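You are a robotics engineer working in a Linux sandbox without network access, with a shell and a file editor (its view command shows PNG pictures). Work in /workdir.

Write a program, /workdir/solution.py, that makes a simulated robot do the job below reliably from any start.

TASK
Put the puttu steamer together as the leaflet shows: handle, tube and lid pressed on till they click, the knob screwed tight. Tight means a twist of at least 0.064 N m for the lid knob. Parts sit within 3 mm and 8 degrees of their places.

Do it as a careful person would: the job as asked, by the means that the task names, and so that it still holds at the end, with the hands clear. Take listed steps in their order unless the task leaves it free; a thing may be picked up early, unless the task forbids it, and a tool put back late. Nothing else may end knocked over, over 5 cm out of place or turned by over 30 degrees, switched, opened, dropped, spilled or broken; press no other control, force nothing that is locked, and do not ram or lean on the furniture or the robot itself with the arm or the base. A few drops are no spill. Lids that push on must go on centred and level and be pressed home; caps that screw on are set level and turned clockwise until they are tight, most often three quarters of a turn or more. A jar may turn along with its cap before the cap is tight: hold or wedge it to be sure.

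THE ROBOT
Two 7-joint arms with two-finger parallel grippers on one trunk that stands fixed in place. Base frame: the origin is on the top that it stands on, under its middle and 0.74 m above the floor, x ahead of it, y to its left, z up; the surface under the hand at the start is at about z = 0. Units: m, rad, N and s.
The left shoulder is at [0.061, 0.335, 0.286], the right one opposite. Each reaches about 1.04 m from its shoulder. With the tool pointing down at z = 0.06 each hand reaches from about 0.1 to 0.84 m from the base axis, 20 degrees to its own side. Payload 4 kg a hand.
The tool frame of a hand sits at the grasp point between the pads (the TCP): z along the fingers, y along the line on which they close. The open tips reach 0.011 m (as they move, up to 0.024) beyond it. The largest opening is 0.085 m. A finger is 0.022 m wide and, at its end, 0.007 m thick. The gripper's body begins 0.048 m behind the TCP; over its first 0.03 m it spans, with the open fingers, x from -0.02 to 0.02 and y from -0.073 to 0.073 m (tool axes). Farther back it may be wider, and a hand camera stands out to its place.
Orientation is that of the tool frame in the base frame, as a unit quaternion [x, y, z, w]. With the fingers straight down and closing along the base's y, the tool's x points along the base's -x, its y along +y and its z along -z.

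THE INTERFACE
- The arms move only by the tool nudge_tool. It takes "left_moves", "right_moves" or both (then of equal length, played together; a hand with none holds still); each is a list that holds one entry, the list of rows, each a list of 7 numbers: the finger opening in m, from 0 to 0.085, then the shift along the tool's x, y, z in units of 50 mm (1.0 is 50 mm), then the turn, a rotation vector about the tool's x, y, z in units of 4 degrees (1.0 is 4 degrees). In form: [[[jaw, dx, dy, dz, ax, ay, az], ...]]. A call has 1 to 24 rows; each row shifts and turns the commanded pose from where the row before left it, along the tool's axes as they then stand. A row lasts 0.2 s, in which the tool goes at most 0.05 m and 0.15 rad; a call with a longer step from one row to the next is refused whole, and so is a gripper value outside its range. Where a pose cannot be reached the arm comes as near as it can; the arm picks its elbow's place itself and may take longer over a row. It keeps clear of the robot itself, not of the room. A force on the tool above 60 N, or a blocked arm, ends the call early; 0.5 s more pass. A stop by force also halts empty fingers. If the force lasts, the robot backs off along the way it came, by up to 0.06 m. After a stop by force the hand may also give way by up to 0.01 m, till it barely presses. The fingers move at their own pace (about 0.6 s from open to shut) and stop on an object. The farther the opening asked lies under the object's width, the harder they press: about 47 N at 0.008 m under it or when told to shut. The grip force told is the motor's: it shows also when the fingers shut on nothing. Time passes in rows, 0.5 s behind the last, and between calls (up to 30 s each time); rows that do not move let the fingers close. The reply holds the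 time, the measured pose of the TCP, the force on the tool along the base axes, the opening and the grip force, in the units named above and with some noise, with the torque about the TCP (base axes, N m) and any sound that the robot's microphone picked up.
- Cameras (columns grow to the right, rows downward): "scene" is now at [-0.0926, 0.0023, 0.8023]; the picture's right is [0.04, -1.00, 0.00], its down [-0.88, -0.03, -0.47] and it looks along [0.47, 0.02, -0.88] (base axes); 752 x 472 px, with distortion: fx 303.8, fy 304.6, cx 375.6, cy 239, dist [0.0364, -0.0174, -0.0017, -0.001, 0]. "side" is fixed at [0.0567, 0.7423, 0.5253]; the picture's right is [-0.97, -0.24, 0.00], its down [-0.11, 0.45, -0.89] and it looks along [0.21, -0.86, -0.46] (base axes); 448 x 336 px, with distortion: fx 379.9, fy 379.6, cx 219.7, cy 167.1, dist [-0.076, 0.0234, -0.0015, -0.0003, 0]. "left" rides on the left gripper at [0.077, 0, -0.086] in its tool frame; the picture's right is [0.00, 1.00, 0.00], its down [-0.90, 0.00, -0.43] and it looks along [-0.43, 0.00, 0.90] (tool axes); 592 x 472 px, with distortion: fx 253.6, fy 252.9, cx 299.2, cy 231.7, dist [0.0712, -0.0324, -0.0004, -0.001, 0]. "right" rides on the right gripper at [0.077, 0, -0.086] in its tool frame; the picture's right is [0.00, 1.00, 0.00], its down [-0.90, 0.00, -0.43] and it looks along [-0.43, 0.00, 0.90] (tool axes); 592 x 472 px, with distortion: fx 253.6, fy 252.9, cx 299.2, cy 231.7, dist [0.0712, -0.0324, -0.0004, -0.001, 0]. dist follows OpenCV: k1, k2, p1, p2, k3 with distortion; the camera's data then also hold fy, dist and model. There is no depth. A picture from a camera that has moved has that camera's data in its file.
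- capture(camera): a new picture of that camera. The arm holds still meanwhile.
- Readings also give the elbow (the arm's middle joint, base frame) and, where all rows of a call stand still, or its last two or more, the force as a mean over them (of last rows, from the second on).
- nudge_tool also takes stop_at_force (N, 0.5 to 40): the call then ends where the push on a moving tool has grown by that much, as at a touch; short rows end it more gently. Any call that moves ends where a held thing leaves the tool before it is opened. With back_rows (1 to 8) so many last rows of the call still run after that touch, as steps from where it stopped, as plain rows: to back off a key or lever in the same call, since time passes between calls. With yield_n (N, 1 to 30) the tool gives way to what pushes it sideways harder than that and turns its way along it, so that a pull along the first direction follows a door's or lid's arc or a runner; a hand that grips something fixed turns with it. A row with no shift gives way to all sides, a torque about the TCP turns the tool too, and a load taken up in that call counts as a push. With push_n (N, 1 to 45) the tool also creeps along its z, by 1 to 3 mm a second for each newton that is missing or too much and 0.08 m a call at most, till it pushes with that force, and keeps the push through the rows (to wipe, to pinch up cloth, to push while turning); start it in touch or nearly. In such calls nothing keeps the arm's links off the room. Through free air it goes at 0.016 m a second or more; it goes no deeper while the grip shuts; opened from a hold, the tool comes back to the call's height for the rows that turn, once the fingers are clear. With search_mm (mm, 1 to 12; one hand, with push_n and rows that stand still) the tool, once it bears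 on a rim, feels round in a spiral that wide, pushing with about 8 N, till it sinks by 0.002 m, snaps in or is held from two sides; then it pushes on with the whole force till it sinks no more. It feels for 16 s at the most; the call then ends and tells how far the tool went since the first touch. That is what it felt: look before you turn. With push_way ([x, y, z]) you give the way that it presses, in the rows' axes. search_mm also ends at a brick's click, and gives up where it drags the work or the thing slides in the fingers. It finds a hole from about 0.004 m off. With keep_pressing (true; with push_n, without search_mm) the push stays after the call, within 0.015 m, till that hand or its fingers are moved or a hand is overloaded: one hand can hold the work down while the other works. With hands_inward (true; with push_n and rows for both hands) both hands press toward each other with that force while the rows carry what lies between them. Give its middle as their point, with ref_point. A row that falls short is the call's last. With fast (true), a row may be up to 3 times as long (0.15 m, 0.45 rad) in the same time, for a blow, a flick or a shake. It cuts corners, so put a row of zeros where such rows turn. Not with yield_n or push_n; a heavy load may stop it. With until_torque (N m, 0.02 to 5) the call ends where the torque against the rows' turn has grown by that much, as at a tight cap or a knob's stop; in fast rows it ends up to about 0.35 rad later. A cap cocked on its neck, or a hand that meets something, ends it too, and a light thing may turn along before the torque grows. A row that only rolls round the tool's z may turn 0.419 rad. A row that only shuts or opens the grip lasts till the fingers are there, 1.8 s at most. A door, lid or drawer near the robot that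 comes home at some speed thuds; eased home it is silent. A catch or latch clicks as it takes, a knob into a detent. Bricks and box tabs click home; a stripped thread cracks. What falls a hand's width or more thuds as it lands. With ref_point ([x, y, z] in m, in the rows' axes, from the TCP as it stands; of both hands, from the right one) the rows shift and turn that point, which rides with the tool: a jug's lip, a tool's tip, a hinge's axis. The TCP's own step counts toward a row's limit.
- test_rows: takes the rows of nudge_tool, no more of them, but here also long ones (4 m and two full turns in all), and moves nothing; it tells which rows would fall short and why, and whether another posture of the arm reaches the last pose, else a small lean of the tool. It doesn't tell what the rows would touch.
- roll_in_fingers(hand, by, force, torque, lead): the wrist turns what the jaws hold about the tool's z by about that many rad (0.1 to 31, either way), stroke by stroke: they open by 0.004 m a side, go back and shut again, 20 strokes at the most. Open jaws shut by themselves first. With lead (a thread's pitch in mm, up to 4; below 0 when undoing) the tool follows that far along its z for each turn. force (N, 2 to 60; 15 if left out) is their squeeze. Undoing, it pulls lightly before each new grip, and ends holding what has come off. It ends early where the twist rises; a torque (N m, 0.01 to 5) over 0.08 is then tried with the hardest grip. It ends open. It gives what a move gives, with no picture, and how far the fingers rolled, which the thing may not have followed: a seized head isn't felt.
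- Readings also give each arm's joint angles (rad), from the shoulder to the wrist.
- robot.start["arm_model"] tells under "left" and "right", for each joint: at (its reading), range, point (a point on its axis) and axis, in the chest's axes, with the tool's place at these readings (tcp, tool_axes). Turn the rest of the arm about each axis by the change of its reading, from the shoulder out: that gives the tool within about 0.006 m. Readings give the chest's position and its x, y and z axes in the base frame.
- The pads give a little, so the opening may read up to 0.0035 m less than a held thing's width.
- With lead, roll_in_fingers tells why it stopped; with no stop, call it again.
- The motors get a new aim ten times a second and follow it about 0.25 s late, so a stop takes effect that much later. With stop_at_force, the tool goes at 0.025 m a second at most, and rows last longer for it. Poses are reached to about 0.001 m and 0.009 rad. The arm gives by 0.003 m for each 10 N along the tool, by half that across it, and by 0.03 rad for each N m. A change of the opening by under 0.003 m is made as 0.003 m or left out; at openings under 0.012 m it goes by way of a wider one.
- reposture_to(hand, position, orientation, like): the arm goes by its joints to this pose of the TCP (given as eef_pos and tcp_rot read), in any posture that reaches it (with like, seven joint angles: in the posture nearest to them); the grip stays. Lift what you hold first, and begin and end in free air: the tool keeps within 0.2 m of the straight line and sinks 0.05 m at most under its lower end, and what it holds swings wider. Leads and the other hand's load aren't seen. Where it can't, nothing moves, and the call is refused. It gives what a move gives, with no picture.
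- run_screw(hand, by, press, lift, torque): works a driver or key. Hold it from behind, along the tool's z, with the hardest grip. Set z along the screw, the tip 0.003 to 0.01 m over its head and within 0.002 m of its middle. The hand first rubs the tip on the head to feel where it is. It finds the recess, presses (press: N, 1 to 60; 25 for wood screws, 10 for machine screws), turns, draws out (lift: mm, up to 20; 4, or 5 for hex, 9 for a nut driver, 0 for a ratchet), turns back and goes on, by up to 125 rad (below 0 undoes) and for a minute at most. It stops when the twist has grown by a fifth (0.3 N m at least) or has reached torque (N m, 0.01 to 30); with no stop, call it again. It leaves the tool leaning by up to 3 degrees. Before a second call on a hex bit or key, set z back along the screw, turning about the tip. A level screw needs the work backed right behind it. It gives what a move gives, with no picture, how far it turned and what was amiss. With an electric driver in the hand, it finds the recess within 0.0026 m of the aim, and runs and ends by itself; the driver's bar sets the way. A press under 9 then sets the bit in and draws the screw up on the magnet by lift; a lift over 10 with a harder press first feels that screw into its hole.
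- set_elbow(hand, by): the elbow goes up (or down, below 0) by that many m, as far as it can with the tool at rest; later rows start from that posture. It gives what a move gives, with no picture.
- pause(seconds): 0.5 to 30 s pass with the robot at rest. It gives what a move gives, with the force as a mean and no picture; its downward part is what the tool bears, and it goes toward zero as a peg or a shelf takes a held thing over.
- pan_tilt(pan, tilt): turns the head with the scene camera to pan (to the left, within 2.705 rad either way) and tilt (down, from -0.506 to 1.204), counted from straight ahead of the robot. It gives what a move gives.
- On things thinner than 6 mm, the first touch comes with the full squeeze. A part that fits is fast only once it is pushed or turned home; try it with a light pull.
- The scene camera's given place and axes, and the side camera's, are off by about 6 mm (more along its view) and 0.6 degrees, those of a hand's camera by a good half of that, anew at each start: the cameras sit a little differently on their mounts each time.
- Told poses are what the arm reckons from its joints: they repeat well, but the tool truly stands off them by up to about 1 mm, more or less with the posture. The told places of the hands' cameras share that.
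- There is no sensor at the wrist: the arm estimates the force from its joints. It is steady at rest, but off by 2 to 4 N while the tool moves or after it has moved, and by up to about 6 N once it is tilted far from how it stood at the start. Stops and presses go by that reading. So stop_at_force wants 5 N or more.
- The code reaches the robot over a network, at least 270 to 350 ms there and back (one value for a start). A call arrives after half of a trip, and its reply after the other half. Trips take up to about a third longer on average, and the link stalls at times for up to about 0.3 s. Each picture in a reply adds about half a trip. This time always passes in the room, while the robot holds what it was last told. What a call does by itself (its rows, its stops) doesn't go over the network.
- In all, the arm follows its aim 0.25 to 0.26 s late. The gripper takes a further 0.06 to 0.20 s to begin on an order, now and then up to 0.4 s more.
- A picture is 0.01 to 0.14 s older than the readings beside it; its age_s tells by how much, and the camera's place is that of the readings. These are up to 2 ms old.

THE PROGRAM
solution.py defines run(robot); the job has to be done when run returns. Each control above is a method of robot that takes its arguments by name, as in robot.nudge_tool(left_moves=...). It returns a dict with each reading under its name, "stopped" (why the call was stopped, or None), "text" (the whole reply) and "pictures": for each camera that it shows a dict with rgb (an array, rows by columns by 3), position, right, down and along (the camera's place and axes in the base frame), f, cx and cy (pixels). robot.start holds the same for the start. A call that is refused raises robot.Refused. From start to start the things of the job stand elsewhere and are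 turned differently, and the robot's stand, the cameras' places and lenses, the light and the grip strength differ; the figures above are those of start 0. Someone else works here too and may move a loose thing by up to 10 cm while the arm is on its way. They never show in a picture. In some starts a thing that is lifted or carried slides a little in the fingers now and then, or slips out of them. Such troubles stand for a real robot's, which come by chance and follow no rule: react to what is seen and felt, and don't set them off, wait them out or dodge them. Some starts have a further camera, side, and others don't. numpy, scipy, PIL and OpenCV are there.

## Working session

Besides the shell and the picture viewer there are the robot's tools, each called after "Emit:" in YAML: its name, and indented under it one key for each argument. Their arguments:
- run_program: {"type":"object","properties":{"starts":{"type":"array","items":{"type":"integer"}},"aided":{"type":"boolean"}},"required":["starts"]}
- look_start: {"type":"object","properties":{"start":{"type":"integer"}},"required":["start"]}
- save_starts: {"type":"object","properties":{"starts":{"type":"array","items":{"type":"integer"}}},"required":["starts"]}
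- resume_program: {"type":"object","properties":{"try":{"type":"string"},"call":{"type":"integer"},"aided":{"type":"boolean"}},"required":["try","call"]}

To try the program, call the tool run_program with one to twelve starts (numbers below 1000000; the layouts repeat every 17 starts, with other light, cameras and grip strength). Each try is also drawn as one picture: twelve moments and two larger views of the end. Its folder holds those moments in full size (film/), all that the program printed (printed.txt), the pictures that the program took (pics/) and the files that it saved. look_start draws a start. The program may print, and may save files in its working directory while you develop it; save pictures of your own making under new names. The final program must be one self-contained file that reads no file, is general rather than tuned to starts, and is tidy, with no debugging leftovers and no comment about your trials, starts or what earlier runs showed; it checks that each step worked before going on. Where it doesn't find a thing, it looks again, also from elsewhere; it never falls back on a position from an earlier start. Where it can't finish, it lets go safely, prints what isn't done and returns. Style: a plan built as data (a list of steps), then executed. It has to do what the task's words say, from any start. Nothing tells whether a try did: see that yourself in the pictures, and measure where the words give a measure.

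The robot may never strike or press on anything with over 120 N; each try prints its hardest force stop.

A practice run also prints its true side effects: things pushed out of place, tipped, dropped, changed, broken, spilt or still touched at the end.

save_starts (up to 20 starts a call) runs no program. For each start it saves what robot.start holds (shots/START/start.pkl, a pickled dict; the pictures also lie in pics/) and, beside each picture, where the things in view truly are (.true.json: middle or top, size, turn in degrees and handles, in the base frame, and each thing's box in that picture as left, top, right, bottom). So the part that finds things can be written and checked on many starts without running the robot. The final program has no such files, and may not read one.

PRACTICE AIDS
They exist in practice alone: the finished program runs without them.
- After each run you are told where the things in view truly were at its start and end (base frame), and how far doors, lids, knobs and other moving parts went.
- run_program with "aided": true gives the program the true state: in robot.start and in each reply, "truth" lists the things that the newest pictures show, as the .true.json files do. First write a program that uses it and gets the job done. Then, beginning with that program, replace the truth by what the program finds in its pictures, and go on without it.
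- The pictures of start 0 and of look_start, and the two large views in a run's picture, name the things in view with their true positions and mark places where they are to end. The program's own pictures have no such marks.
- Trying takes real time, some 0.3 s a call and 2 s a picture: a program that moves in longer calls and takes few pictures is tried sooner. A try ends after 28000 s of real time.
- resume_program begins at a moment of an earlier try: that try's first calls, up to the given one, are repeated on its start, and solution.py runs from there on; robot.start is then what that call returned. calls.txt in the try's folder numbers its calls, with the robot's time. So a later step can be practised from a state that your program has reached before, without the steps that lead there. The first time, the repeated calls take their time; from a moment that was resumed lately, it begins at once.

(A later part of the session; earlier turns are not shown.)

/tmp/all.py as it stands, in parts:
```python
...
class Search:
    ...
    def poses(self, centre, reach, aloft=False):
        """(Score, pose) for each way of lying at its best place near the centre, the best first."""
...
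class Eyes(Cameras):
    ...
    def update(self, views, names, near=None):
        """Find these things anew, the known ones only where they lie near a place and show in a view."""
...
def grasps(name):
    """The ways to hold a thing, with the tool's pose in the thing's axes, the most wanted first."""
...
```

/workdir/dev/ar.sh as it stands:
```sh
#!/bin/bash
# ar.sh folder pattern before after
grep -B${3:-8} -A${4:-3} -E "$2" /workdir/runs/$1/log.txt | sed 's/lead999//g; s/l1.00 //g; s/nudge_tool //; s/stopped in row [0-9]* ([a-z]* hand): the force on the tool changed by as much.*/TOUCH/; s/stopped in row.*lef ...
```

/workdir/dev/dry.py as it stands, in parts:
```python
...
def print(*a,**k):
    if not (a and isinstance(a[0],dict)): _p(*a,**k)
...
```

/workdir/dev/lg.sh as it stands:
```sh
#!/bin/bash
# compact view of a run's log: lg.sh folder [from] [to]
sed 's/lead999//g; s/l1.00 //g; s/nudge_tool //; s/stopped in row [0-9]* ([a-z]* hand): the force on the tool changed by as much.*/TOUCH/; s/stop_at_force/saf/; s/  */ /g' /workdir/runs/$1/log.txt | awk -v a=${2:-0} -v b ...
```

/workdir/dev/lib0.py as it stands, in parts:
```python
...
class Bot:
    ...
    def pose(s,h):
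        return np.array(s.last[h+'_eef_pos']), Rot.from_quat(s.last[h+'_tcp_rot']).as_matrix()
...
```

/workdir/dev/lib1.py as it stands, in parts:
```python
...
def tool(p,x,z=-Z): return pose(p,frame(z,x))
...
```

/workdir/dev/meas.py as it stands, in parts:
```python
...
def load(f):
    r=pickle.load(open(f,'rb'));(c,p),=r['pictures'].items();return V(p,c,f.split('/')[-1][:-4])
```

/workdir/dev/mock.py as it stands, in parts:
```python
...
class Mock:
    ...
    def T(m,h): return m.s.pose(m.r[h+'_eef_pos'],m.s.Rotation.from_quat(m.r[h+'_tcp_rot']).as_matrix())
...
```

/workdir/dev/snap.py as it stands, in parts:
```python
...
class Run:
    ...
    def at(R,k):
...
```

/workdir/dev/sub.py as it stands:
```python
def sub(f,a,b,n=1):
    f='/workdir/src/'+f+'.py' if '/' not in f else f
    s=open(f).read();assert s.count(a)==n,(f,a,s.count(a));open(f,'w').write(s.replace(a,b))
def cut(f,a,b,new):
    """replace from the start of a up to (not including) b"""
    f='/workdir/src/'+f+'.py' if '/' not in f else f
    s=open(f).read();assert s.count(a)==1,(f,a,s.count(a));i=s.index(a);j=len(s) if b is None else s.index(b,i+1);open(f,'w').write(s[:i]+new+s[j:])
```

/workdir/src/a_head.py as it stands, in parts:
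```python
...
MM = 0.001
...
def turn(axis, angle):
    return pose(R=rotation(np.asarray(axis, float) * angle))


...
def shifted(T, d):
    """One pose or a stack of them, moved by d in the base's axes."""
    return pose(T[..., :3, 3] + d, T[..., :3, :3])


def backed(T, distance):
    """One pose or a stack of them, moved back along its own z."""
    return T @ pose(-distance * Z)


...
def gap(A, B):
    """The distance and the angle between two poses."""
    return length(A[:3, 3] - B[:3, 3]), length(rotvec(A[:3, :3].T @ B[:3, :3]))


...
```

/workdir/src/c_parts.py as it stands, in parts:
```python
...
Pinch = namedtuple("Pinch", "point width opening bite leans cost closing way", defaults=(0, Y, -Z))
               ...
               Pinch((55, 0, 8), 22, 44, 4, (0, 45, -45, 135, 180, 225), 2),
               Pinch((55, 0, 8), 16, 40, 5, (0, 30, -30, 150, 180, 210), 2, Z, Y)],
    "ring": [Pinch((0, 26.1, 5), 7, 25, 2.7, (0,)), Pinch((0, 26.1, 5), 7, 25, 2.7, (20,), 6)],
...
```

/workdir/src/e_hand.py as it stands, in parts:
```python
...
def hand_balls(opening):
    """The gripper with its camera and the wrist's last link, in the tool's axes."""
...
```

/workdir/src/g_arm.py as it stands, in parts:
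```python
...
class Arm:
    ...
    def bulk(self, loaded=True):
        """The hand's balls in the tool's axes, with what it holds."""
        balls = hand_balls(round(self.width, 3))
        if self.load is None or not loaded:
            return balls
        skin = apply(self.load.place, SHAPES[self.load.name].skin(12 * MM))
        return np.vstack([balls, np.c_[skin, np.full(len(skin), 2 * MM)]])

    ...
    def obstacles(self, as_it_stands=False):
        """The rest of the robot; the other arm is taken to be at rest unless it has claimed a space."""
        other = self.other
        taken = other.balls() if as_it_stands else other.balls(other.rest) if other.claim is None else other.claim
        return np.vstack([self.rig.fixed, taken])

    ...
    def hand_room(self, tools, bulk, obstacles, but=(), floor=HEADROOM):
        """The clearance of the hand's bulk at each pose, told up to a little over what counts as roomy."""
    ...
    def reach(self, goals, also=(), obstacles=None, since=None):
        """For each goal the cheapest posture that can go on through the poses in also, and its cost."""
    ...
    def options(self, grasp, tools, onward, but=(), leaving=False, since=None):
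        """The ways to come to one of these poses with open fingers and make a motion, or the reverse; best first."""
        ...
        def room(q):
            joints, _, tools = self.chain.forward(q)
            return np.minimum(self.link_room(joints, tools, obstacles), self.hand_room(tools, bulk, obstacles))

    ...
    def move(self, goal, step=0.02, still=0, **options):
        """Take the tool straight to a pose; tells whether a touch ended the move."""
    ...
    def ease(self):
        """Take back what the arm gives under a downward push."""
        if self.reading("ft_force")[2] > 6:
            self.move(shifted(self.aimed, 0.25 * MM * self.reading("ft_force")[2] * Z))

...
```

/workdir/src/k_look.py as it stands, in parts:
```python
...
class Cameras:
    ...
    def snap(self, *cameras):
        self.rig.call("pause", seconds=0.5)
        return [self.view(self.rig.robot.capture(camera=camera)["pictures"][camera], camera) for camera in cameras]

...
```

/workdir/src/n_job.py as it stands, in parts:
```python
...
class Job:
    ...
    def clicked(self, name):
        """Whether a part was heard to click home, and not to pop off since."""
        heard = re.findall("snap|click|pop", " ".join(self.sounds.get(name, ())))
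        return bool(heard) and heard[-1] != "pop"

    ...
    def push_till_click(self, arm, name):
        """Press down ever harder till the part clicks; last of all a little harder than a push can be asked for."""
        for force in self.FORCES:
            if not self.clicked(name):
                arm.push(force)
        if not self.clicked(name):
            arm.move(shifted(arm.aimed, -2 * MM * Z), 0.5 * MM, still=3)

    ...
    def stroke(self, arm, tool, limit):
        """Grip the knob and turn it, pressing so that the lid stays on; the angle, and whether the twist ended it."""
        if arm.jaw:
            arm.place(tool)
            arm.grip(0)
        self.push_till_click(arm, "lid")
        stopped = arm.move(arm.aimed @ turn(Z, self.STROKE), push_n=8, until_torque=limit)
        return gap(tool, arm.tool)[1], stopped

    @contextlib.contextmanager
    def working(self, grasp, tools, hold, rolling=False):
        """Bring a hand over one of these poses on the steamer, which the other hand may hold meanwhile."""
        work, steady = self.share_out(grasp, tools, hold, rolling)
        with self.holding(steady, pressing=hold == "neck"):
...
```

```bash
cd /workdir; PYTHONPATH=dev python - <<'E'
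from sub import *
sub('src/n_job.py','''        self.push_till_click(arm, "lid")
        stopped = arm.move(arm.aimed @ turn(Z, self.STROKE), push_n=8, until_torque=limit)
        return gap(tool, arm.tool)[1], stopped
''','''        stopped = arm.move(arm.aimed @ turn(Z, self.STROKE), push_n=8, until_torque=limit)
        if not self.clicked("lid"):  # a lid that has popped has to be lifted before it can click again
            arm.ease()
            arm.move(shifted(arm.aimed, 5 * MM * Z))
            self.push_till_click(arm, "lid")
        return gap(tool, arm.tool)[1], stopped
''')
E
W=190 dev/lg.sh 034_start38 60 400 | grep -v "^[0-9]* [0-9]* \. " | head -70; cat dev/snap.py; cat src/e_hand.py
```

```text
 62 148 > right {'saf': 9} z 116.7 F [-0.1 -2.2 -1. ] w 70.0 {}
 63 150 held right w46.0/46.0 lean25 tilt25 off [-0.3 -0.1 -0.3]
 66 155 locate pot cpu71
 69 158 meas #21 pot 1 -> pot s0.56 w0.56 ev343 lead84 @[291.1 -92.5 56.2] e[ 0.1 -0.7] yaw-0.2
 72 164 meas #22 pot 2 -> pot s0.51 w0.47 ev564 @[291. -92.2 56.2] e[ 0. -0.5] yaw-0.4
 72 164 turn 0
 72 164 ===== set the handle on its tab cpu77
 72 164 locate handle cpu77
 77 176 meas #23 handle 1 -> handle s0.51 w0.51 l0.49 ev138 lead18 @[ 191.5 -386.3 11.6] e[-2.5 6.7 -8.4] tilt 6.0/10.0
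 80 183 meas #24 handle 2 -> handle s0.49 w0.41 l0.56 ev246 lead96 @[ 193.6 -392.1 19. ] e[-0.4 0.9 -1. ] tilt 8.5/10.0
 80 183 meas #25 lid 2 -> lid s0.55 w0.53 l0.68 ev194 lead132 @[ 321.4 -402.4 20.3] e[ 0.4 -0.4 0.3] tilt 20.4/20.0
 80 183 meas #26 knob 2 -> knob s0.53 w0.47 l0.60 ev57 lead45 @[ 284.4 -275.5 21.5] e[0.4 1.5 0.5] tilt 2.2/0.0
 86 200 confirm #28 handle cpu84
 86 200 . handle s0.42 w0.31 ev241 @[ 193.8 -391.8 19.3] e[-0.2 1.2 -0.7] tilt 9.0/10.0 3
 88 204 > right {'saf': 9} z 38.5 F [ 0.3 -1. 0. ] w 44.4 {}
 89 205 held right w23.6/22.0 lean45 tilt37 off [-0.4 0.3 -0.1]
 90 207 > right {} z 68.1 F [-0.2 -0.2 -0.1] w 0.0 {'stopped': 'stopped in row 5 (right hand): the held thing left the tool; the commanded pose is now the measured one', 'stopped in row 5 (r
 90 207 PRINT set the handle on its tab: the handle left the fingers
 90 207 recover cpu84
 91 209 locate pot cpu84
 94 213 meas #29 pot 1 -> pot s0.54 w0.54 ev239 @[289.5 -90.9 56.2] e[-0.3 -0.6] yaw-9.8
 97 219 meas #30 pot 2 -> pot s0.52 w0.50 l0.53 ev491 lead71 @[290.9 -92.2 56. ] e[-0. -0.3] yaw-0.7
 97 219 turn 0
 97 219 locate handle cpu90
 97 219 inspect handle cpu90
103 232 examine #31 handle cpu90
103 232 = False 
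103 232 meas #32 handle 2 -> None
107 240 find #33 handle 1 -> None
107 240 find #34 handle 1 -> None
107 240 find #35 handle 1 -> None
107 240 roam cpu92
131 276 find #36 handle 8 -> handle s0.49 w0.46 l0.47 ev104 @[ 189.3 -424.8 13.1] e[ 0.3 -0.8 0.1] tilt 91.4/90.0
134 286 meas #37 handle 1 -> handle s0.54 w0.54 l0.45 ev164 lead3 @[ 187.8 -424. 8.4] e[-1.2 0. -4.6] tilt 95.5/90.0
138 295 meas #38 handle 2 -> handle s0.51 w0.49 ev244 lead130 @[ 188.7 -423.9 12.1] e[-0.3 0.1 -0.9] tilt 92.3/90.0
138 295 meas #39 lid 2 -> lid s0.57 w0.58 ev119 lead103 @[ 321.5 -402. 20.4] e[ 0.5 -0. 0.4] tilt 19.9/20.0
138 295 !! TROUBLE no hand can get at the handle
138 295 locate lid cpu103
142 305 meas #41 lid 1 -> lid s0.53 w0.53 ev102 lead83 @[ 321.1 -402.6 19.1] e[ 0.1 -0.6 -0.9] tilt 19.1/20.0
145 310 meas #42 lid 2 -> lid s0.54 w0.52 l0.71 ev194 lead131 @[ 320.9 -402.5 19.8] e[-0.1 -0.5 -0.2] tilt 19.8/20.0
145 310 meas #43 disc 2 -> disc s0.28 w0.23 l0.54 ev-18 lead37 @[ 315.4 -401.3 23.4] e[ 81.4 -674.3 3.4] tilt 17.2/30.0
145 310 meas #44 knob 2 -> knob s0.52 w0.38 l0.53 ev49 lead20 @[ 281. -272.9 19.2] e[-3. 4.1 -1.8] tilt 1.3/0.0
145 310 meas #45 sleeve 2 -> sleeve s0.68 w0.67 l0.67 ev178 @[ 441.4 -268. 39.1] e[1.4 1. 0.1] tilt 0.4/0.0
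145 310 meas #46 handle 2 -> handle s0.59 w0.59 ev175 lead10 @[ 187.7 -424.8 11.9] e[-1.3 -0.8 -1.1] tilt 91.8/90.0
145 310 meas #47 knob 2 -> knob s0.52 w0.42 l0.53 ev53 lead27 @[ 283.5 -275.9 21.8] e[-0.5 1.1 0.8] tilt 1.1/0.0
151 328 confirm #49 lid cpu112
153 332 > right {'saf': 9} z 30.5 F [-0.2 -2.1 0.5] w 82.4 {}
154 334 held right w58.8/58.8 lean45 tilt57 off [0.1 0.3 0.7]
156 338 set_down right cpu112
157 340 INJECTED DROP lid [ 354.7 -429.9 91.5]
159 342 !! TROUBLE the lid left the fingers
159 342 PRINT set the handle on its tab: the lid left the fingers
159 342 recover cpu112
159 342 locate pot cpu112
162 347 meas #50 pot 1 -> pot s0.51 w0.51 ev201 lead312 @[289.3 -90.9 56. ] e[-0.3 -0.7] yaw-11.6
165 353 meas #51 pot 2 -> pot s0.43 w0.37 l0.58 ev265 lead108 @[290.9 -92. 56.1] e[-0. -0.1] yaw-0.7
165 353 turn 0
165 353 locate handle cpu118
170 366 meas #52 handle 1 -> handle s0.52 w0.52 l0.45 ev164 lead51 @[ 195.7 -423.8 24.3] e[ 6.7 0.2 11.3] tilt 81.8/90.0
173 374 meas #53 handle 2 -> handle s0.53 w0.49 l0.50 ev281 lead133 @[ 188.7 -424. 12.5] e[-0.3 0. -0.5] tilt 91.8/90.0
173 374 meas #54 lid 2 -> None
173 374 !! TROUBLE no hand can get at the handle
173 374 PRINT set the handle on its tab: no hand can get at the handle
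173 374 recover cpu123
176 385 locate pot cpu123
179 390 meas #56 pot 1 -> pot s0.50 w0.50 ev212 lead71 @[291.1 -92.1 56.1] e[ 0.3 -0.2] yaw-1.1
182 396 meas #57 pot 2 -> pot s0.44 w0.38 ev297 lead154 @[291. -92.2 56.2] e[ 0.1 -0.4] yaw-0.7
182 396 turn 0
182 396 locate handle cpu129
187 410 meas #58 handle 1 -> handle s0.61 w0.61 ev160 lead43 @[ 185.6 -424.6 7. ] e[-3.4 -0.6 -6. ] tilt 94.0/90.0
"""Rebuild the state of a spied run:  R=Run(folder); j,s,args=R.at(k)"""
exec(open('/workdir/dev/data.py').read())
from PIL import Image
class Run:
    def __init__(R,folder):
        R.folder=folder=glob.glob(f'/workdir/runs/{folder}')[-1];R.__dict__.update(pickle.load(open(folder+'/spy.pkl','rb')))
    def view(R,i,mounts):
        d=R.views[i];rgb=np.array(Image.open(R.file(d)).convert('RGB'))
        v=View(dict(d['picture'],rgb=rgb),d['camera'],d['told'],mounts,np.float64(d['balls']));v.rgb=rgb;v.name=f"{d['n']} {d['camera']}";v.truth=d['truth'];return v
    def file(R,d):
        if d['n']==0: return f"{R.folder}/pics/000_{d['camera']}.png"
        fs=sorted((int(f.split('/')[-1].split('_')[0]),f) for f in glob.glob(R.folder+'/pics/*.png') if '/000_' not in f)
        f=fs[[r[0] for r in R.replies if r[1]=='capture'].index(d['n'])][1];assert d['camera'] in f;return f
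    def at(R,k):
        s=R.snaps[k];j=Job.__new__(Job);j.room=r=Room();j.rig=Rig(types.SimpleNamespace(start=R.start),r);j.eyes=Eyes(j.rig);j.hands=Hands(j.rig,j.eyes)
        j.rig.readings.update(s['readings']);r.back,r.right,r.left=s['table'];r.boards=list(s['boards']);j.eyes.mounts.update(s['mounts'])
        for n,T in s['mounted'].items(): r.mount(n,T)
        r.poses=dict(s['poses'])
        for a,l in zip(j.rig.arms,s['loads']): a.load=l and Load(l[0],l[1],Grasp(*l[2]))
        def un(a):
            if isinstance(a,tuple) and a and isinstance(a[0],str):
                return R.view(a[1],j.eyes.mounts) if a[0]=='view' else [R.view(i,j.eyes.mounts) for i in a[1]] if a[0]=='views' else j.rig.arms[HANDS.index(a[1])]
            return a
        if s['extra']: j.search=Search(r,s['extra'][0],un(s['extra'][1]),s['extra'][2])
        return j,s,[un(a) for a in s['args']]
def desc(b): return 'None' if b is None else f"s{b.support:.2f} w{b.weakest:.2f} l{b.likeness:.2f} ev{b.evidence:.0f} @{b.centre*1e3} tilt{angle_between(b.T[:3,2],Z)/DEG:.1f}"


# ---------------------------------------------------------------- the robot's bulk, as balls (x, y, z, radius)

WIDEST = 0.085
LENS = pose((0.077, 0, -0.086), frame((-0.43, 0, 0.90), Y))


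def beads(a, b, count):
    return np.linspace(a, b, count, dtype=float)


def fingertip(opening):
    """How far the fingertips reach beyond the TCP at this opening."""
    return np.sqrt(0.06 ** 2 - (opening / 2 - 0.005) ** 2) - 0.0358


@functools.cache
def hand_balls(opening):
    """The gripper with its camera and the wrist's last link, in the tool's axes."""
    s, tip = opening / 2 / MM, fingertip(opening) / MM
    swung = np.arctan2(tip + 32, s - 5) - np.arctan2(43, 37.5)
    knee = (30.6 + 31.7 * np.cos(swung - 0.12), -83 + 31.7 * np.sin(swung - 0.12))
    finger = [[(x, s + y, tip, 0) for x in (-11, -5.5, 0, 5.5, 11) for y in (0, 7)]]
    for x in (-7.5, 0, 7.5):
        finger.append(beads((x, s + 3.5, tip - 3.5, 3.5), (x, s + 3.5, tip - 33, 3.5), 6))
    for side in (-1, 1):
        finger += [beads((2 * side, s + 7, tip - 21, 6), (5 * side, s + 15, tip - 44, 9), 3),
                   beads((13 * side, s + 8, tip - 45, 7), (13 * side, 13, -72, 7), 5),
                   beads((7 * side, s + 25, tip - 51, 8), (7 * side, *knee, 9), 5)]
    finger = np.vstack(finger)
    body = [[(x, y, -67, 15) for x in (-14, 14) for y in (-14, 0, 14)],
            [(0, y, -80, 23) for y in (-22, 22)], beads((0, 0, -100, 41), (0, 0, -255, 42), 6),
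            [(-44, y, z, 15) for y in (-8, 8) for z in (-86, -104)], beads((40, 0, -102, 9), (65, 0, -102, 9), 3),
            beads((80, 0, -93, 19), (86, 0, -105, 19), 2), [(54, y, -146, 21) for y in (-32, -11, 11, 32)]]
    return np.vstack([finger, finger * (1, -1, 1, 1), *body]) * MM


def arm_balls(joints):
    """The upper arm and the forearm, from the joints' places of each posture."""
    shoulder, elbow, wrist = joints[:, 1, None], joints[:, 3, None], joints[:, 5, None]
    centres = np.concatenate([shoulder + np.linspace(0.2, 1, 7)[:, None] * (elbow - shoulder),
                              elbow + np.linspace(1 / 6, 1, 6)[:, None] * (wrist - elbow)], 1)
    radii = np.array([66, 66, 62, 62, 62, 66, 68, 62, 55, 48, 46, 54, 58]) * MM
    return np.concatenate([centres, np.broadcast_to(radii[:, None], (len(joints), len(radii), 1))], 2)


def carried(tools, balls):
    """Balls given in the tool's axes, for each of the tool's poses."""
    centres = balls[:, :3] @ tools[:, :3, :3].transpose(0, 2, 1) + tools[:, None, :3, 3]
    return np.concatenate([centres, np.broadcast_to(balls[:, 3:], (len(tools), len(balls), 1))], 2)


def bundles(balls):
    """Larger balls that each hold a group of neighbours, and the group of each given ball."""
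    return split_up(np.ascontiguousarray(balls).tobytes())


@functools.lru_cache(64)
def split_up(data):
    balls = np.frombuffer(data).reshape(-1, 4)
    hulls, groups, waiting = [], np.zeros(len(balls), int), [np.arange(len(balls))]
    while waiting:
        members = waiting.pop()
        centres, radii = balls[members, :3], balls[members, 3]
        low, high = centres.min(0), centres.max(0)
        size = (length(centres - (low + high) / 2) + radii).max()
        if size < max(0.05, 1.3 * radii.max()) or len(members) < 6:
            groups[members] = len(hulls)
            hulls.append(np.r_[(low + high) / 2, size])
        else:
            lower = (centres < (low + high) / 2)[:, np.argmax(high - low)]
            waiting += [members[lower], members[~lower]]
    return np.array(hulls), groups


def foot_balls(chain):
    x, y, z = chain.shoulder
    return np.vstack([beads((x, y, 0, 0.049), (x, y, 0.15, 0.05), 6), beads((x, y, 0.19, 0.06), (x, y, z, 0.066), 3)])


MAST = np.vstack([[(0, 0, 0.03, 0.06), (0.035, 0, 0.12, 0.045), (-0.08, 0, 0.82, 0.11)],
                  beads((-0.01, 0, 0.1, 0.045), (-0.06, 0, 0.75, 0.045), 14)])
```

View /workdir/runs/034_start38/film.png

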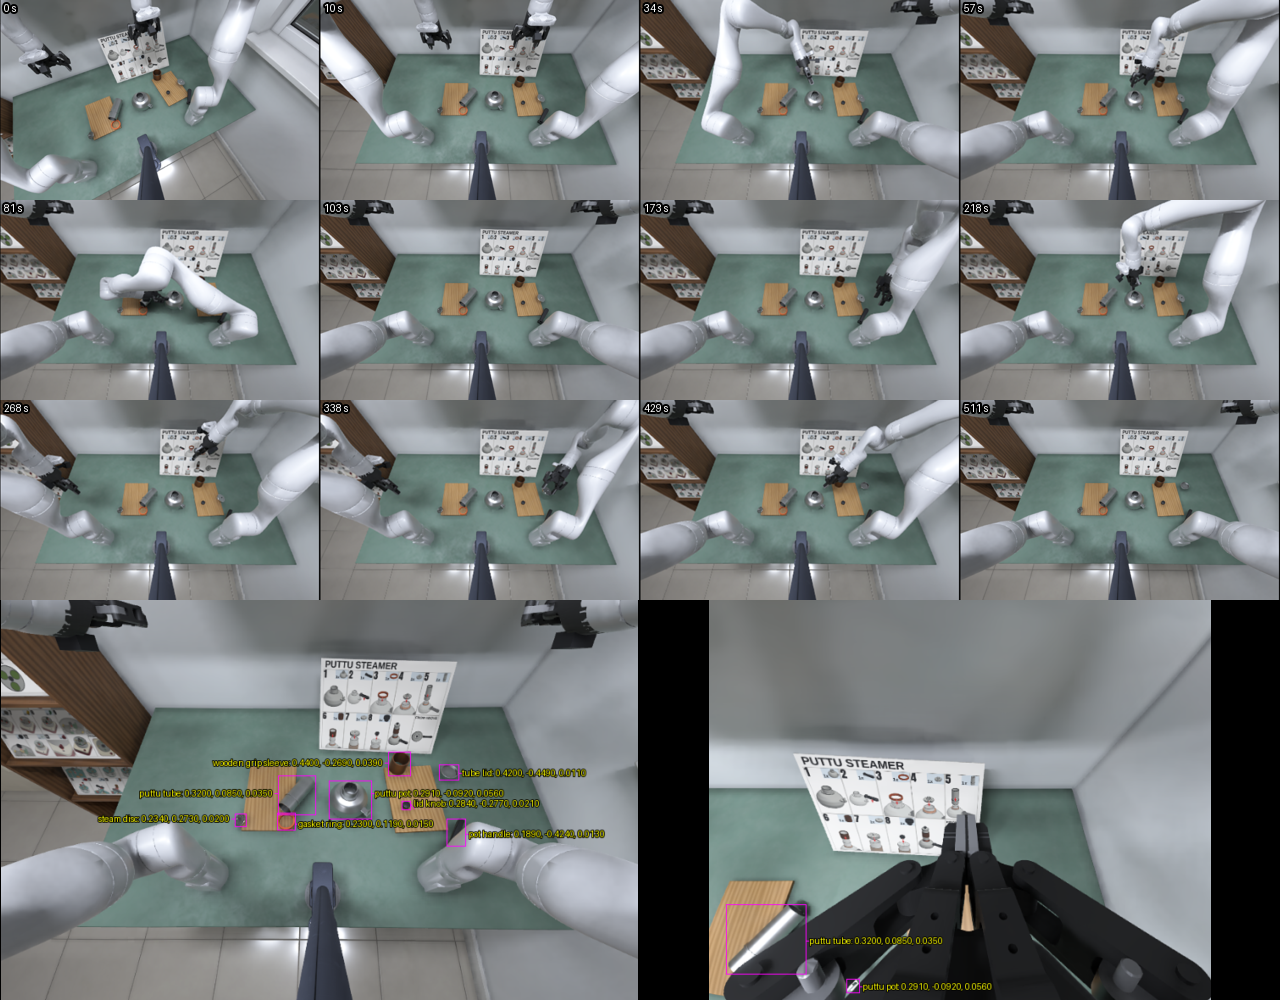

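```bash
cd /workdir; export OMP_NUM_THREADS=1 OPENBLAS_NUM_THREADS=1; cat dev/data.py | head -20; cat dev/crowd.py; cat > /tmp/a.py <<'E'
exec(open('/workdir/dev/snap.py').read())
R=Run('034_start38');print([(k,s['what']) for k,s in enumerate(R.snaps) if s['what']=='choose'])
j,s,args=R.at(40);T=j.room.poses['handle'];print(T.round(3),j.room.right,j.room.back)
for arm in j.rig.arms:
  for g in grasps('handle'):
    tools=(T@g.tool)[None];ob=arm.obstacles();op=hand_balls(g.opening)
    if tools[0,2,2]>-0.2: continue
    print(arm.hand,round(g.cost,1),(g.tool[:3,3]*1e3).round(),tools[0,:3,2].round(2),tools[0,:3,0].round(2),'room',[round(arm.hand_room(backed(tools,b),op,ob,('handle',),0)[0]*1e3) for b in (0,.015,.035)],len(arm.options(g,tools,pose(0.08*Z),('handle',))), arm.reach(tools).cost)
E
python /tmp/a.py
```

```text
import sys,glob,pickle,json,time,types
src=''.join(open(f).read() for f in sorted(glob.glob('/workdir/src/*.py')))
open('/tmp/all.py','w').write(src);exec(compile(src,'/tmp/all.py','exec'))
sys.path.insert(0,'/workdir/dev');from sheet import sheet,label
np.set_printoptions(precision=2,suppress=True,linewidth=200)
KEY={'pot':'puttu pot','handle':'pot handle','ring':'gasket ring','disc':'steam disc','tube':'puttu tube','sleeve':'wooden grip sleeve','lid':'tube lid','knob':'lid knob','leaflet':'puttu steamer leaflet'}
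class Data:
    def __init__(d,folder,pat='[0-9]*.pkl'):
        d.n=int(folder.split('start')[-1]);d.start=pickle.load(open(f'/workdir/shots/{d.n%17}/start.pkl','rb'))
        d.room=Room();d.rig=Rig(types.SimpleNamespace(start=d.start),d.room);d.eyes=Eyes(d.rig);d.views=[]
        for f in sorted(glob.glob(f'{folder}/{pat}')):
            r=pickle.load(open(f,'rb'));d.rig.readings.update(r['state']);
            (c,p),=r['pictures'].items();v=d.eyes.view(p,c);v.rgb=p['rgb'];v.tag=r.get('tag');v.name=f"{d.n}/{f.split('/')[-1][:-4]}";v.state=r['state']
            v.truth={k:t for t in r.get('truth',[]) for k,n in KEY.items() if n==t['name']};v.boards=[t for t in r.get('truth',[]) if 'board' in t['name']]
            v.tool=None if c=='scene' else d.rig.arms[HANDS.index(c)].tool
            d.views.append(v)
    def tagged(d,*tags): return [v for v in d.views if v.tag in tags]
def draw(v,bodies,size=220,others=(),centre=None,half=None,gamma=0.8):
    pts=[]
    for b in bodies:
exec(open('/workdir/dev/data.py').read())
import mock
W=pickle.load(open('/workdir/dev/worlds.pkl','rb'))
ORDER=['handle','ring','disc','tube','sleeve','lid','knob']
LAYS={'handle':[(0,0),(90,0),(180,0),(270,0)],'ring':[(0,0)],'disc':[(0,0),(136,0)],'tube':[(91,0)],'sleeve':[(0,0),(90,0)],'lid':[(0,0),(162,0)],'knob':[(0,0),(66,0),(180,0)]}
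mode,seed,count=sys.argv[1],int(sys.argv[2]),int(sys.argv[3]);rng=np.random.default_rng(seed);stat={}
for it in range(count):
    n=rng.integers(17);w=W[n];name=ORDER[it%7]
    job=Job.__new__(Job);job.room=room=Room();job.rig=Rig(types.SimpleNamespace(start=pickle.load(open(f'/workdir/shots/{n}/start.pkl','rb'))),room);job.eyes=Eyes(job.rig);job.hands=Hands(job.rig,job.eyes)
    room.back,room.right,room.left=w['table'];room.boards=w['boards'];room.poses=dict(w['poses'])
    room.poses['pot']=room.poses['pot']@turn(Z,job.roomy_turn())
    for k in ORDER[:ORDER.index(name)]: room.mount(k,pose((SEATS[k].out,0,SEATS[k].home)))
    sh=SHAPES[name];c0=room.centre(name)
    for _ in range(300):
        if mode=='move': R=room.poses[name][:3,:3] if name=='tube' else rotation(Z*rng.uniform(0,6.3));c=c0+heading(rng.uniform(0,6.3))*rng.uniform(0.04,0.1);lay=0
        else:
            lay=LAYS[name][rng.integers(len(LAYS[name]))][0];R=rotation(Z*rng.uniform(0,6.3))@rotation(X*lay*DEG);u=rng.random();c=u*c0+(1-u)*room.centre('pot')+rng.normal(0,0.05,3)
        z=-(sh.points@R[2]).min();T=pose(np.r_[(c-R@sh.centre)[:2],z],R)
        if any(SHAPES['board'].distance(apply(inverse(B),apply(T,sh.points))).min()<0 for B in room.boards): T=shifted(T,0.01*Z)
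        P=apply(T,sh.points)
        if all(s.distance(apply(inverse(U),P)).min()>(0.005 if mode=='move' else 0) for o,s,U in room.things(but=(name,'board'))) and apart(np.c_[P,0*P[:,0]],job.rig.fixed).min()>0: break
    room.poses[name]=T;seat=SEATS[name]
    target=Target(room.seat(name,seat.loose+3*MM)@spins(name),seat.entry-seat.loose+0.04)
    t0=time.time()
    try: take=job.hands.choose(name,target);r='direct' if job.hands.leaves(take.arm,take.grasp,target) else 'pass' if any(job.hands.partners(take.arm.other,name,take.grasp,target)) else 'aside'
    except Trouble:
        r='NONE';near=sorted([(round(s.distance(apply(inverse(U),P)).min()*1e3),o) for o,s,U in room.things(but=(name,'board'))]+[(round(apart(np.c_[P,0*P[:,0]],job.rig.fixed).min()*1e3),'robot')])[:2]
        did=[]
        def mv(hold,onward):
            o=job.hold_on(hold,job.rig.arms,onward)
            if o: room.poses['pot']=onward@room.poses['pot'];did.append(f'pot{onward[:2,3]}')
            return bool(o)
        def fetch(o,tg,v): job.hands.choose(o,tg);room.poses[o]=tg.poses[0];did.append(o)
        job.move_steamer=mv;job.eyes.locate=lambda o:[];job.hands.fetch=fetch;job.hands.put_aside=lambda a:None
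        for _ in range(3):
            job.clear_around(name);target=Target(room.seat(name,seat.loose+3*MM)@spins(name),seat.entry-seat.loose+0.04)
            try: take=job.hands.choose(name,target);r='cleared';break
            except Trouble: pass
        print(n,name,lay,apply(T,sh.centre),near,did,r,f'{time.time()-t0:.0f}s',flush=True)
    stat.setdefault(name,[]).append(r)
for k,v in stat.items(): print(k,{r:v.count(r) for r in set(v)})
[(27, 'choose'), (40, 'choose'), (48, 'choose'), (55, 'choose'), (62, 'choose'), (69, 'choose'), (75, 'choose')]
[[ 0.86 -0.02 -0.51  0.15]
 [-0.51 -0.04 -0.86 -0.39]
 [-0.01  1.   -0.04  0.01]
 [ 0.    0.    0.    1.  ]] -0.7300000000000078 0.735
left 5.6 [65. 17.  8.] [-0.42  0.29 -0.86] [ 0.75 -0.43 -0.5 ] room [-2, 10, 28] 0 [inf]
left 5.6 [65. 17.  8.] [-0.42  0.29 -0.86] [-0.75  0.43  0.5 ] room [-2, 10, 28] 0 [inf]
left 5.6 [55. 19.  8.] [ 0.02  0.04 -1.  ] [ 0.86 -0.51 -0.01] room [0, 15, 30] 0 [inf]
left 5.6 [55. 19.  8.] [ 0.02  0.04 -1.  ] [-0.86  0.51  0.01] room [0, 13, 7] 0 [inf]
left 5.6 [45. 17.  8.] [ 0.44 -0.22 -0.87] [ 0.74 -0.46  0.49] room [-65, -69, -81] 0 [inf]
left 5.6 [45. 17.  8.] [ 0.44 -0.22 -0.87] [-0.74  0.46 -0.49] room [-65, -69, -81] 0 [inf]
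right 5.6 [65. 17.  8.] [-0.42  0.29 -0.86] [ 0.75 -0.43 -0.5 ] room [-2, 10, 28] 0 [1.5]
right 5.6 [65. 17.  8.] [-0.42  0.29 -0.86] [-0.75  0.43  0.5 ] room [-2, 10, 28] 0 [1.02]
right 5.6 [55. 19.  8.] [ 0.02  0.04 -1.  ] [ 0.86 -0.51 -0.01] room [0, 15, 30] 0 [inf]
right 5.6 [55. 19.  8.] [ 0.02  0.04 -1.  ] [-0.86  0.51  0.01] room [0, 13, 7] 0 [inf]
right 5.6 [45. 17.  8.] [ 0.44 -0.22 -0.87] [ 0.74 -0.46  0.49] room [-65, -69, -81] 0 [inf]
right 5.6 [45. 17.  8.] [ 0.44 -0.22 -0.87] [-0.74  0.46 -0.49] room [-65, -69, -81] 0 [inf]
```

```bash
cd /workdir; export OMP_NUM_THREADS=1 OPENBLAS_NUM_THREADS=1; sed -e "s/name=ORDER\[it%7\]/name=sys.argv[4] if len(sys.argv)>4 else ORDER[it%7]/" -e "s/u=rng.random();c=u\*c0/u=rng.random() if len(sys.argv)<6 else 1;c=u*c0/" -i dev/crowd.py; (time python dev/crowd.py drop 1 80 handle near) 2>&1 | tail -30
```

```text
11 handle 90 [ 0.17 -0.33  0.01] [(49, 'knob'), (50, 'robot')] ['knob'] NONE 1s
0 handle 270 [ 0.18 -0.32  0.01] [(50, 'robot'), (92, 'knob')] [] NONE 0s
13 handle 90 [ 0.41 -0.26  0.02] [(7, 'sleeve'), (11, 'lid')] ['sleeve'] cleared 1s
handle {'NONE': 2, 'pass': 55, 'direct': 22, 'cleared': 1}

real	0m19.939s
user	0m19.663s
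sys	0m0.264s
```

```bash
cd /workdir; export OMP_NUM_THREADS=1 OPENBLAS_NUM_THREADS=1; PYTHONPATH=dev python - <<'E'
from sub import *
sub('src/c_parts.py','''               Pinch((55, 0, 8), 16, 40, 5, (0, 30, -30, 150, 180, 210), 2, Z, Y)],''','''               Pinch((55, 0, 8), 16, 40, 5, (0, 30, -30, 150, 180, 210), 2, Z, Y),
               Pinch((70, 0, 8), 16, 40, 0.5, (30, -30, 50, -50, 130, 150, 210, 230), 5, Z, Y)],''')
E
python /tmp/a.py | grep right; python dev/crowd.py drop 1 240 handle near 2>&1 | tail -30
```

```text
right 5.6 [65. 17.  8.] [-0.42  0.29 -0.86] [ 0.75 -0.43 -0.5 ] room [-2, 10, 28] 0 [1.5]
right 5.6 [65. 17.  8.] [-0.42  0.29 -0.86] [-0.75  0.43  0.5 ] room [-2, 10, 28] 0 [1.02]
right 5.6 [55. 19.  8.] [ 0.02  0.04 -1.  ] [ 0.86 -0.51 -0.01] room [0, 15, 30] 0 [inf]
right 5.6 [55. 19.  8.] [ 0.02  0.04 -1.  ] [-0.86  0.51  0.01] room [0, 13, 7] 0 [inf]
right 5.6 [45. 17.  8.] [ 0.44 -0.22 -0.87] [ 0.74 -0.46  0.49] room [-65, -69, -81] 0 [inf]
right 5.6 [45. 17.  8.] [ 0.44 -0.22 -0.87] [-0.74  0.46 -0.49] room [-65, -69, -81] 0 [inf]
right 8.6 [88. 15.  8.] [-0.65  0.42 -0.64] [ 0.56 -0.3  -0.77] room [3, 13, 26] 1 [1.31]
right 8.6 [88. 15.  8.] [-0.65  0.42 -0.64] [-0.56  0.3   0.77] room [3, 13, 26] 1 [1.9]
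right 8.6 [82. 20.  8.] [-0.42  0.29 -0.86] [ 0.75 -0.43 -0.5 ] room [7, 19, 30] 1 [1.22]
right 8.6 [82. 20.  8.] [-0.42  0.29 -0.86] [-0.75  0.43  0.5 ] room [7, 19, 30] 1 [1.06]
right 8.6 [58. 20.  8.] [ 0.44 -0.22 -0.87] [ 0.74 -0.46  0.49] room [-53, -61, -73] 0 [inf]
right 8.6 [58. 20.  8.] [ 0.44 -0.22 -0.87] [-0.74  0.46 -0.49] room [-53, -61, -73] 0 [inf]
right 8.6 [52. 15.  8.] [ 0.67 -0.37 -0.65] [ 0.54 -0.36  0.76] room [-75, -75, -76] 0 [inf]
right 8.6 [52. 15.  8.] [ 0.67 -0.37 -0.65] [-0.54  0.36 -0.76] room [-75, -75, -76] 0 [inf]
11 handle 90 [ 0.17 -0.33  0.01] [(49, 'knob'), (50, 'robot')] ['knob'] NONE 1s
0 handle 270 [ 0.18 -0.32  0.01] [(50, 'robot'), (92, 'knob')] [] NONE 1s
13 handle 90 [ 0.41 -0.26  0.02] [(7, 'sleeve'), (11, 'lid')] ['sleeve'] cleared 1s
15 handle 90 [ 0.33 -0.28  0.02] [(11, 'sleeve'), (15, 'knob')] ['sleeve'] cleared 1s
5 handle 270 [ 0.13 -0.13  0.01] [(50, 'robot'), (123, 'lid')] [] NONE 1s
12 handle 180 [ 0.11 -0.24  0.02] [(37, 'robot'), (86, 'knob')] [] NONE 1s
10 handle 0 [ 0.31 -0.24  0.02] [(13, 'sleeve'), (50, 'pot')] ['sleeve'] cleared 0s
12 handle 270 [ 0.21 -0.23  0.02] [(16, 'sleeve'), (39, 'knob')] ['sleeve'] cleared 1s
5 handle 0 [ 0.14 -0.24  0.02] [(50, 'robot'), (59, 'lid')] ['lid'] NONE 1s
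5 handle 270 [ 0.26 -0.22  0.02] [(6, 'lid'), (16, 'sleeve')] ['lid'] cleared 1s
6 handle 90 [ 0.11 -0.39  0.01] [(9, 'robot'), (122, 'lid')] [] NONE 1s
3 handle 90 [ 0.48 -0.28  0.02] [(7, 'leaflet'), (50, 'robot')] ['lid'] NONE 1s
4 handle 180 [ 0.18 -0.39  0.01] [(50, 'robot'), (94, 'knob')] [] NONE 1s
3 handle 270 [ 0.3  -0.3   0.02] [(16, 'sleeve'), (29, 'knob')] ['sleeve'] cleared 1s
9 handle 180 [ 0.35 -0.22  0.02] [(7, 'sleeve'), (50, 'robot')] ['sleeve'] cleared 1s
handle {'aside': 1, 'direct': 58, 'pass': 166, 'NONE': 8, 'cleared': 7}
```

```bash
cd /workdir; cat runs/034_start39/printed.txt; W=200 dev/ar.sh 034_start39 "PRINT lay the steam" 7 1 | head -60
```

```text
lay the steam disc on the neck: the right arm stopped: right hand out of reach, approached as far as the arm can
lay the steam disc on the neck: the right arm stopped: right hand out of reach, approached as far as the arm can
lay the steam disc on the neck: the right arm stopped: right hand out of reach, approached as far as the arm can
slide the sleeve onto the tube: the sleeve left the fingers
set the knob on its stud: the knob left the fingers
The steamer is put together.
241 487 meas #50 lid 2 -> lid s0.29 w0.27 l0.52 ev-7 lead35 @[162.8 408.6 11. ] e[-100.2 673.6 -7. ] tilt 11.3/16.0
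241 487 meas #51 knob 2 -> knob s0.38 w0.36 l0.21 ev37 lead5 @[165.4 414.1 19.7] e[-180.6 524.1 -1.3] tilt 54.6/0.0
252 516 confirm #53 disc cpu100
252 516 . disc s0.72 w0.60 ev441 @[169.9 407.4 23.8] e[-0.1 0.4 0.8] tilt 2.0/0.0 3
256 522 > right {'saf': 9} z 47.8 F [ 2.6 0.3 -0.7] w 31.6 {}
257 523 held right w11.9/12.0 lean20 tilt18 off [-0. -0.2 -0.4]
260 529 > right {} z 241.5 F [ 2.5 1.3 -0.4] w 11.9 {'right hand out of reach, approached as far as the arm can': 'row 8 (row 8: the arm would meet the other arm; short by 0.018 m and 0.0 rad)'}
260 529 PRINT lay the steam disc on the neck: the right arm stopped: right hand out of reach, approached as far as the arm can
260 529 recover cpu100
263 534 > right {} z 260.0 F [ 3.7 1.3 -1.2] w 11.9 {'right hand out of reach, approached as far as the arm can': 'row 2 (row 2: joint 4 at its end (1 is at the shoulder); short by 0.021 m and 0.0 rad
263 534 !! TROUBLE the right arm stopped: right hand out of reach, approached as far as the arm can
263 534 PRINT lay the steam disc on the neck: the right arm stopped: right hand out of reach, approached as far as the arm can
263 534 recover cpu100
265 536 > right {} z 270.0 F [ 2.7 1.1 -1.2] w 11.9 {'right hand out of reach, approached as far as the arm can': 'row 2 (row 2: joint 4 at its end (1 is at the shoulder); short by 0.011 m and 0.0 rad
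265 536 !! TROUBLE the right arm stopped: right hand out of reach, approached as far as the arm can
265 536 PRINT lay the steam disc on the neck: the right arm stopped: right hand out of reach, approached as far as the arm can
265 536 recover cpu100
```

```bash
cd /workdir; export OMP_NUM_THREADS=1 OPENBLAS_NUM_THREADS=1; W=200 dev/lg.sh 034_start39 225 300 | grep -v "^[0-9]* [0-9]* \. " | tail -32; python - <<'E'
import pickle,numpy as np
d=pickle.load(open('runs/034_start39/spy.pkl','rb'))
for n,name,k,r in d['replies']:
    if 252<=n<=275 and name!='capture':
        print(n,name,k.get('hand') or [a[0] for a in k if 'moves' in a],r['right_eef_pos'],np.round(r['right_joint angles'],2).tolist(),'L',r['left_eef_pos'],r['left_elbow'])
E
```

```text
233 471 examine #47 ring cpu95
233 471 = True [ 0. 0. 87.5]
233 471 ===== lay the steam disc on the neck cpu96
233 471 locate disc cpu96
237 480 meas #48 disc 1 -> disc s0.78 w0.78 ev174 lead91 @[170. 407.4 25.3] e[0. 0.4 2.3] tilt 1.9/0.0
241 487 meas #49 disc 2 -> disc s0.69 w0.61 ev262 lead128 @[169.8 407.3 23.8] e[-0.2 0.3 0.8] tilt 1.5/0.0
241 487 meas #50 lid 2 -> lid s0.29 w0.27 l0.52 ev-7 lead35 @[162.8 408.6 11. ] e[-100.2 673.6 -7. ] tilt 11.3/16.0
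241 487 meas #51 knob 2 -> knob s0.38 w0.36 l0.21 ev37 lead5 @[165.4 414.1 19.7] e[-180.6 524.1 -1.3] tilt 54.6/0.0
252 516 confirm #53 disc cpu100
256 522 > right {'saf': 9} z 47.8 F [ 2.6 0.3 -0.7] w 31.6 {}
257 523 held right w11.9/12.0 lean20 tilt18 off [-0. -0.2 -0.4]
260 529 > right {} z 241.5 F [ 2.5 1.3 -0.4] w 11.9 {'right hand out of reach, approached as far as the arm can': 'row 8 (row 8: the arm would meet the other arm; short by 0.018 m and 0.0 rad)'}
260 529 PRINT lay the steam disc on the neck: the right arm stopped: right hand out of reach, approached as far as the arm can
260 529 recover cpu100
263 534 > right {} z 260.0 F [ 3.7 1.3 -1.2] w 11.9 {'right hand out of reach, approached as far as the arm can': 'row 2 (row 2: joint 4 at its end (1 is at the shoulder); short by 0.021 m and 0.0 rad
263 534 !! TROUBLE the right arm stopped: right hand out of reach, approached as far as the arm can
263 534 PRINT lay the steam disc on the neck: the right arm stopped: right hand out of reach, approached as far as the arm can
263 534 recover cpu100
265 536 > right {} z 270.0 F [ 2.7 1.1 -1.2] w 11.9 {'right hand out of reach, approached as far as the arm can': 'row 2 (row 2: joint 4 at its end (1 is at the shoulder); short by 0.011 m and 0.0 rad
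265 536 !! TROUBLE the right arm stopped: right hand out of reach, approached as far as the arm can
265 536 PRINT lay the steam disc on the neck: the right arm stopped: right hand out of reach, approached as far as the arm can
265 536 recover cpu100
266 538 set_down right cpu101
273 558 > right {'saf': 6} z 37.9 F [ 3.7 0.5 -0.6] w 11.9 {'stopped': "TOUCH
281 575 locate pot cpu101
284 579 meas #54 pot 1 -> pot s0.54 w0.54 l0.50 ev365 lead216 @[248.1 123.7 56. ] e[0.2 0. ] yaw-1.2
287 585 meas #55 pot 2 -> pot s0.54 w0.53 l0.55 ev726 lead432 @[248.1 123.8 56.1] e[ 0.2 -0.1] yaw-1.0
287 585 locate disc cpu106
291 596 meas #56 disc 1 -> disc s0.58 w0.58 l0.68 ev112 lead74 @[ 390.5 -420. 13.5] e[-0.5 -0. 0.5] tilt 1.7/0.0
300 617 meas #57 disc 2 -> disc s0.66 w0.58 l0.78 ev275 lead172 @[ 390.5 -419.5 13.8] e[-0.5 0.5 0.8] tilt 2.1/0.0
300 617 meas #58 lid 2 -> lid s0.55 w0.51 l0.69 ev144 lead93 @[ 261.2 -263.2 17.5] e[-1.8 1.8 -0.5] tilt 16.3/16.0
300 617 meas #59 knob 2 -> knob s0.36 w0.36 l0.22 ev28 lead7 @[ 391.1 -412.2 12.7] e[ 45.1 -302.2 -8.3] tilt 51.5/0.0
253 nudge_tool ['r'] [0.1779, 0.3989, 0.0675] [1.28, 1.16, -0.05, 0.71, -0.25, 1.13, 1.13] L [0.3998, 0.3698, 0.5301] [-0.134, 0.2591, 0.652]
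254 nudge_tool ['r'] [0.1787, 0.3982, 0.0693] [1.28, 1.16, -0.06, 0.72, -0.25, 1.12, 1.15] L [0.3998, 0.3699, 0.5301] [-0.134, 0.2591, 0.652]
255 nudge_tool ['r'] [0.1788, 0.3994, 0.068] [1.29, 1.16, -0.04, 0.7, -0.24, 1.13, 1.13] L [0.3998, 0.3698, 0.5301] [-0.134, 0.2591, 0.652]
256 nudge_tool ['r'] [0.1733, 0.4034, 0.0478] [1.29, 1.19, -0.05, 0.7, -0.25, 1.1, 1.13] L [0.3998, 0.3699, 0.5301] [-0.134, 0.2591, 0.652]
257 nudge_tool ['r'] [0.1736, 0.4033, 0.048] [1.29, 1.19, -0.05, 0.7, -0.25, 1.1, 1.13] L [0.3998, 0.3698, 0.5301] [-0.134, 0.2591, 0.652]
258 nudge_tool ['r'] [0.1735, 0.4032, 0.0783] [1.29, 1.16, -0.05, 0.68, -0.24, 1.15, 1.12] L [0.3998, 0.3698, 0.5301] [-0.134, 0.2591, 0.652]
259 nudge_tool ['r'] [0.1734, 0.4028, 0.1188] [1.29, 1.12, -0.05, 0.63, -0.23, 1.24, 1.09] L [0.3998, 0.3698, 0.5301] [-0.134, 0.2591, 0.652]
260 nudge_tool ['r'] [0.1733, 0.4022, 0.2415] [1.3, 1.14, -0.05, 0.19, -0.22, 1.64, 0.99] L [0.3998, 0.3698, 0.5301] [-0.134, 0.2591, 0.652]
261 nudge_tool ['l'] [0.1734, 0.4022, 0.2414] [1.3, 1.14, -0.05, 0.19, -0.22, 1.64, 0.99] L [0.3595, 0.37, 0.5608] [-0.1569, 0.2509, 0.638]
262 nudge_tool ['l'] [0.1734, 0.4022, 0.2414] [1.3, 1.14, -0.05, 0.19, -0.22, 1.64, 0.99] L [0.3598, 0.3701, 0.6009] [-0.1432, 0.2559, 0.6468]
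263 nudge_tool ['r'] [0.1736, 0.4001, 0.26] [1.3, 1.19, -0.05, 0.02, -0.22, 1.76, 0.96] L [0.3594, 0.3699, 0.6008] [-0.1439, 0.256, 0.646]
264 nudge_tool ['l'] [0.1736, 0.4001, 0.2604] [1.3, 1.19, -0.05, 0.02, -0.22, 1.76, 0.96] L [0.3187, 0.3699, 0.6306] [-0.1582, 0.2539, 0.638]
265 nudge_tool ['r'] [0.1736, 0.3991, 0.27] [1.3, 1.17, -0.05, 0.03, -0.22, 1.76, 0.96] L [0.3191, 0.37, 0.6305] [-0.1582, 0.2539, 0.638]
266 nudge_tool ['l'] [0.1735, 0.3991, 0.2701] [1.3, 1.17, -0.05, 0.03, -0.22, 1.76, 0.96] L [0.2789, 0.3697, 0.6607] [-0.167, 0.256, 0.6321]
267 reposture_to right [0.2873, 0.3432, 0.2557] [1.22, 0.97, 0.08, 0.48, -0.16, 1.53, 0.31] L [0.2794, 0.3697, 0.6604] [-0.1671, 0.2561, 0.6331]
268 reposture_to right [0.4094, 0.2186, 0.2462] [1.16, 0.77, 0.34, 0.94, -0.21, 1.31, -0.3] L [0.2794, 0.3697, 0.6604] [-0.1671, 0.2561, 0.6331]
269 reposture_to right [0.4746, -0.103, 0.3089] [1.02, 0.35, 0.7, 1.5, -0.19, 1.25, -0.38] L [0.2794, 0.3697, 0.6604] [-0.1671, 0.2561, 0.6331]
270 reposture_to right [0.3605, -0.3325, 0.1447] [0.74, 0.8, 0.93, 1.77, -0.25, 1.38, -0.7] L [0.2794, 0.3696, 0.6604] [-0.1671, 0.2561, 0.6331]
271 reposture_to right [0.3914, -0.4139, 0.1232] [0.84, 0.69, 1.19, 2.11, -0.4, 0.78, -1.29] L [0.2794, 0.3698, 0.6604] [-0.1671, 0.2561, 0.6331]
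272 nudge_tool ['r'] [0.3916, -0.414, 0.0487] [0.7, 0.82, 0.98, 2.17, -0.57, 0.58, -1.22] L [0.2793, 0.3697, 0.6604] [-0.1671, 0.2561, 0.6331]
273 nudge_tool ['r'] [0.3924, -0.4142, 0.0379] [0.68, 0.83, 0.94, 2.17, -0.6, 0.56, -1.21] L [0.2794, 0.3698, 0.6604] [-0.1671, 0.2561, 0.6331]
274 nudge_tool ['r'] [0.3925, -0.4141, 0.0378] [0.68, 0.83, 0.94, 2.17, -0.6, 0.56, -1.21] L [0.2794, 0.3698, 0.6604] [-0.1671, 0.2561, 0.6331]
275 nudge_tool ['r'] [0.396, -0.3975, 0.0852] [0.82, 0.76, 1.08, 2.13, -0.49, 0.71, -1.3] L [0.2794, 0.3699, 0.6604] [-0.1659, 0.256, 0.6329]
```

```bash
cd /workdir; export OMP_NUM_THREADS=1 OPENBLAS_NUM_THREADS=1; cat > /tmp/a.py <<'E'
exec(open('/workdir/dev/snap.py').read())
R=Run('034_start39');j,s,args=R.at(53)
for m in (259,260,261,263):
    r=[r for n,_,_,r in R.replies if n==m][0];j.rig.readings.update(r)
    for arm in j.rig.arms:
        rises=shifted(arm.tool[None],np.arange(0,0.16,0.02)[:,None]*Z)
        print(m,arm.hand,(arm.hand_room(rises,arm.bulk(),arm.obstacles(True))*1e3).round(1))
E
python /tmp/a.py
```

```text
Traceback (most recent call last):
  File "/tmp/a.py", line 2, in <module>
    R=Run('034_start39');j,s,args=R.at(53)
                                  ~~~~^^^^
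  File "<string>", line 25, in at
  File "<string>", line 22, in un
  File "<string>", line 8, in view
  File "<string>", line 13, in file
IndexError: list index out of range
```

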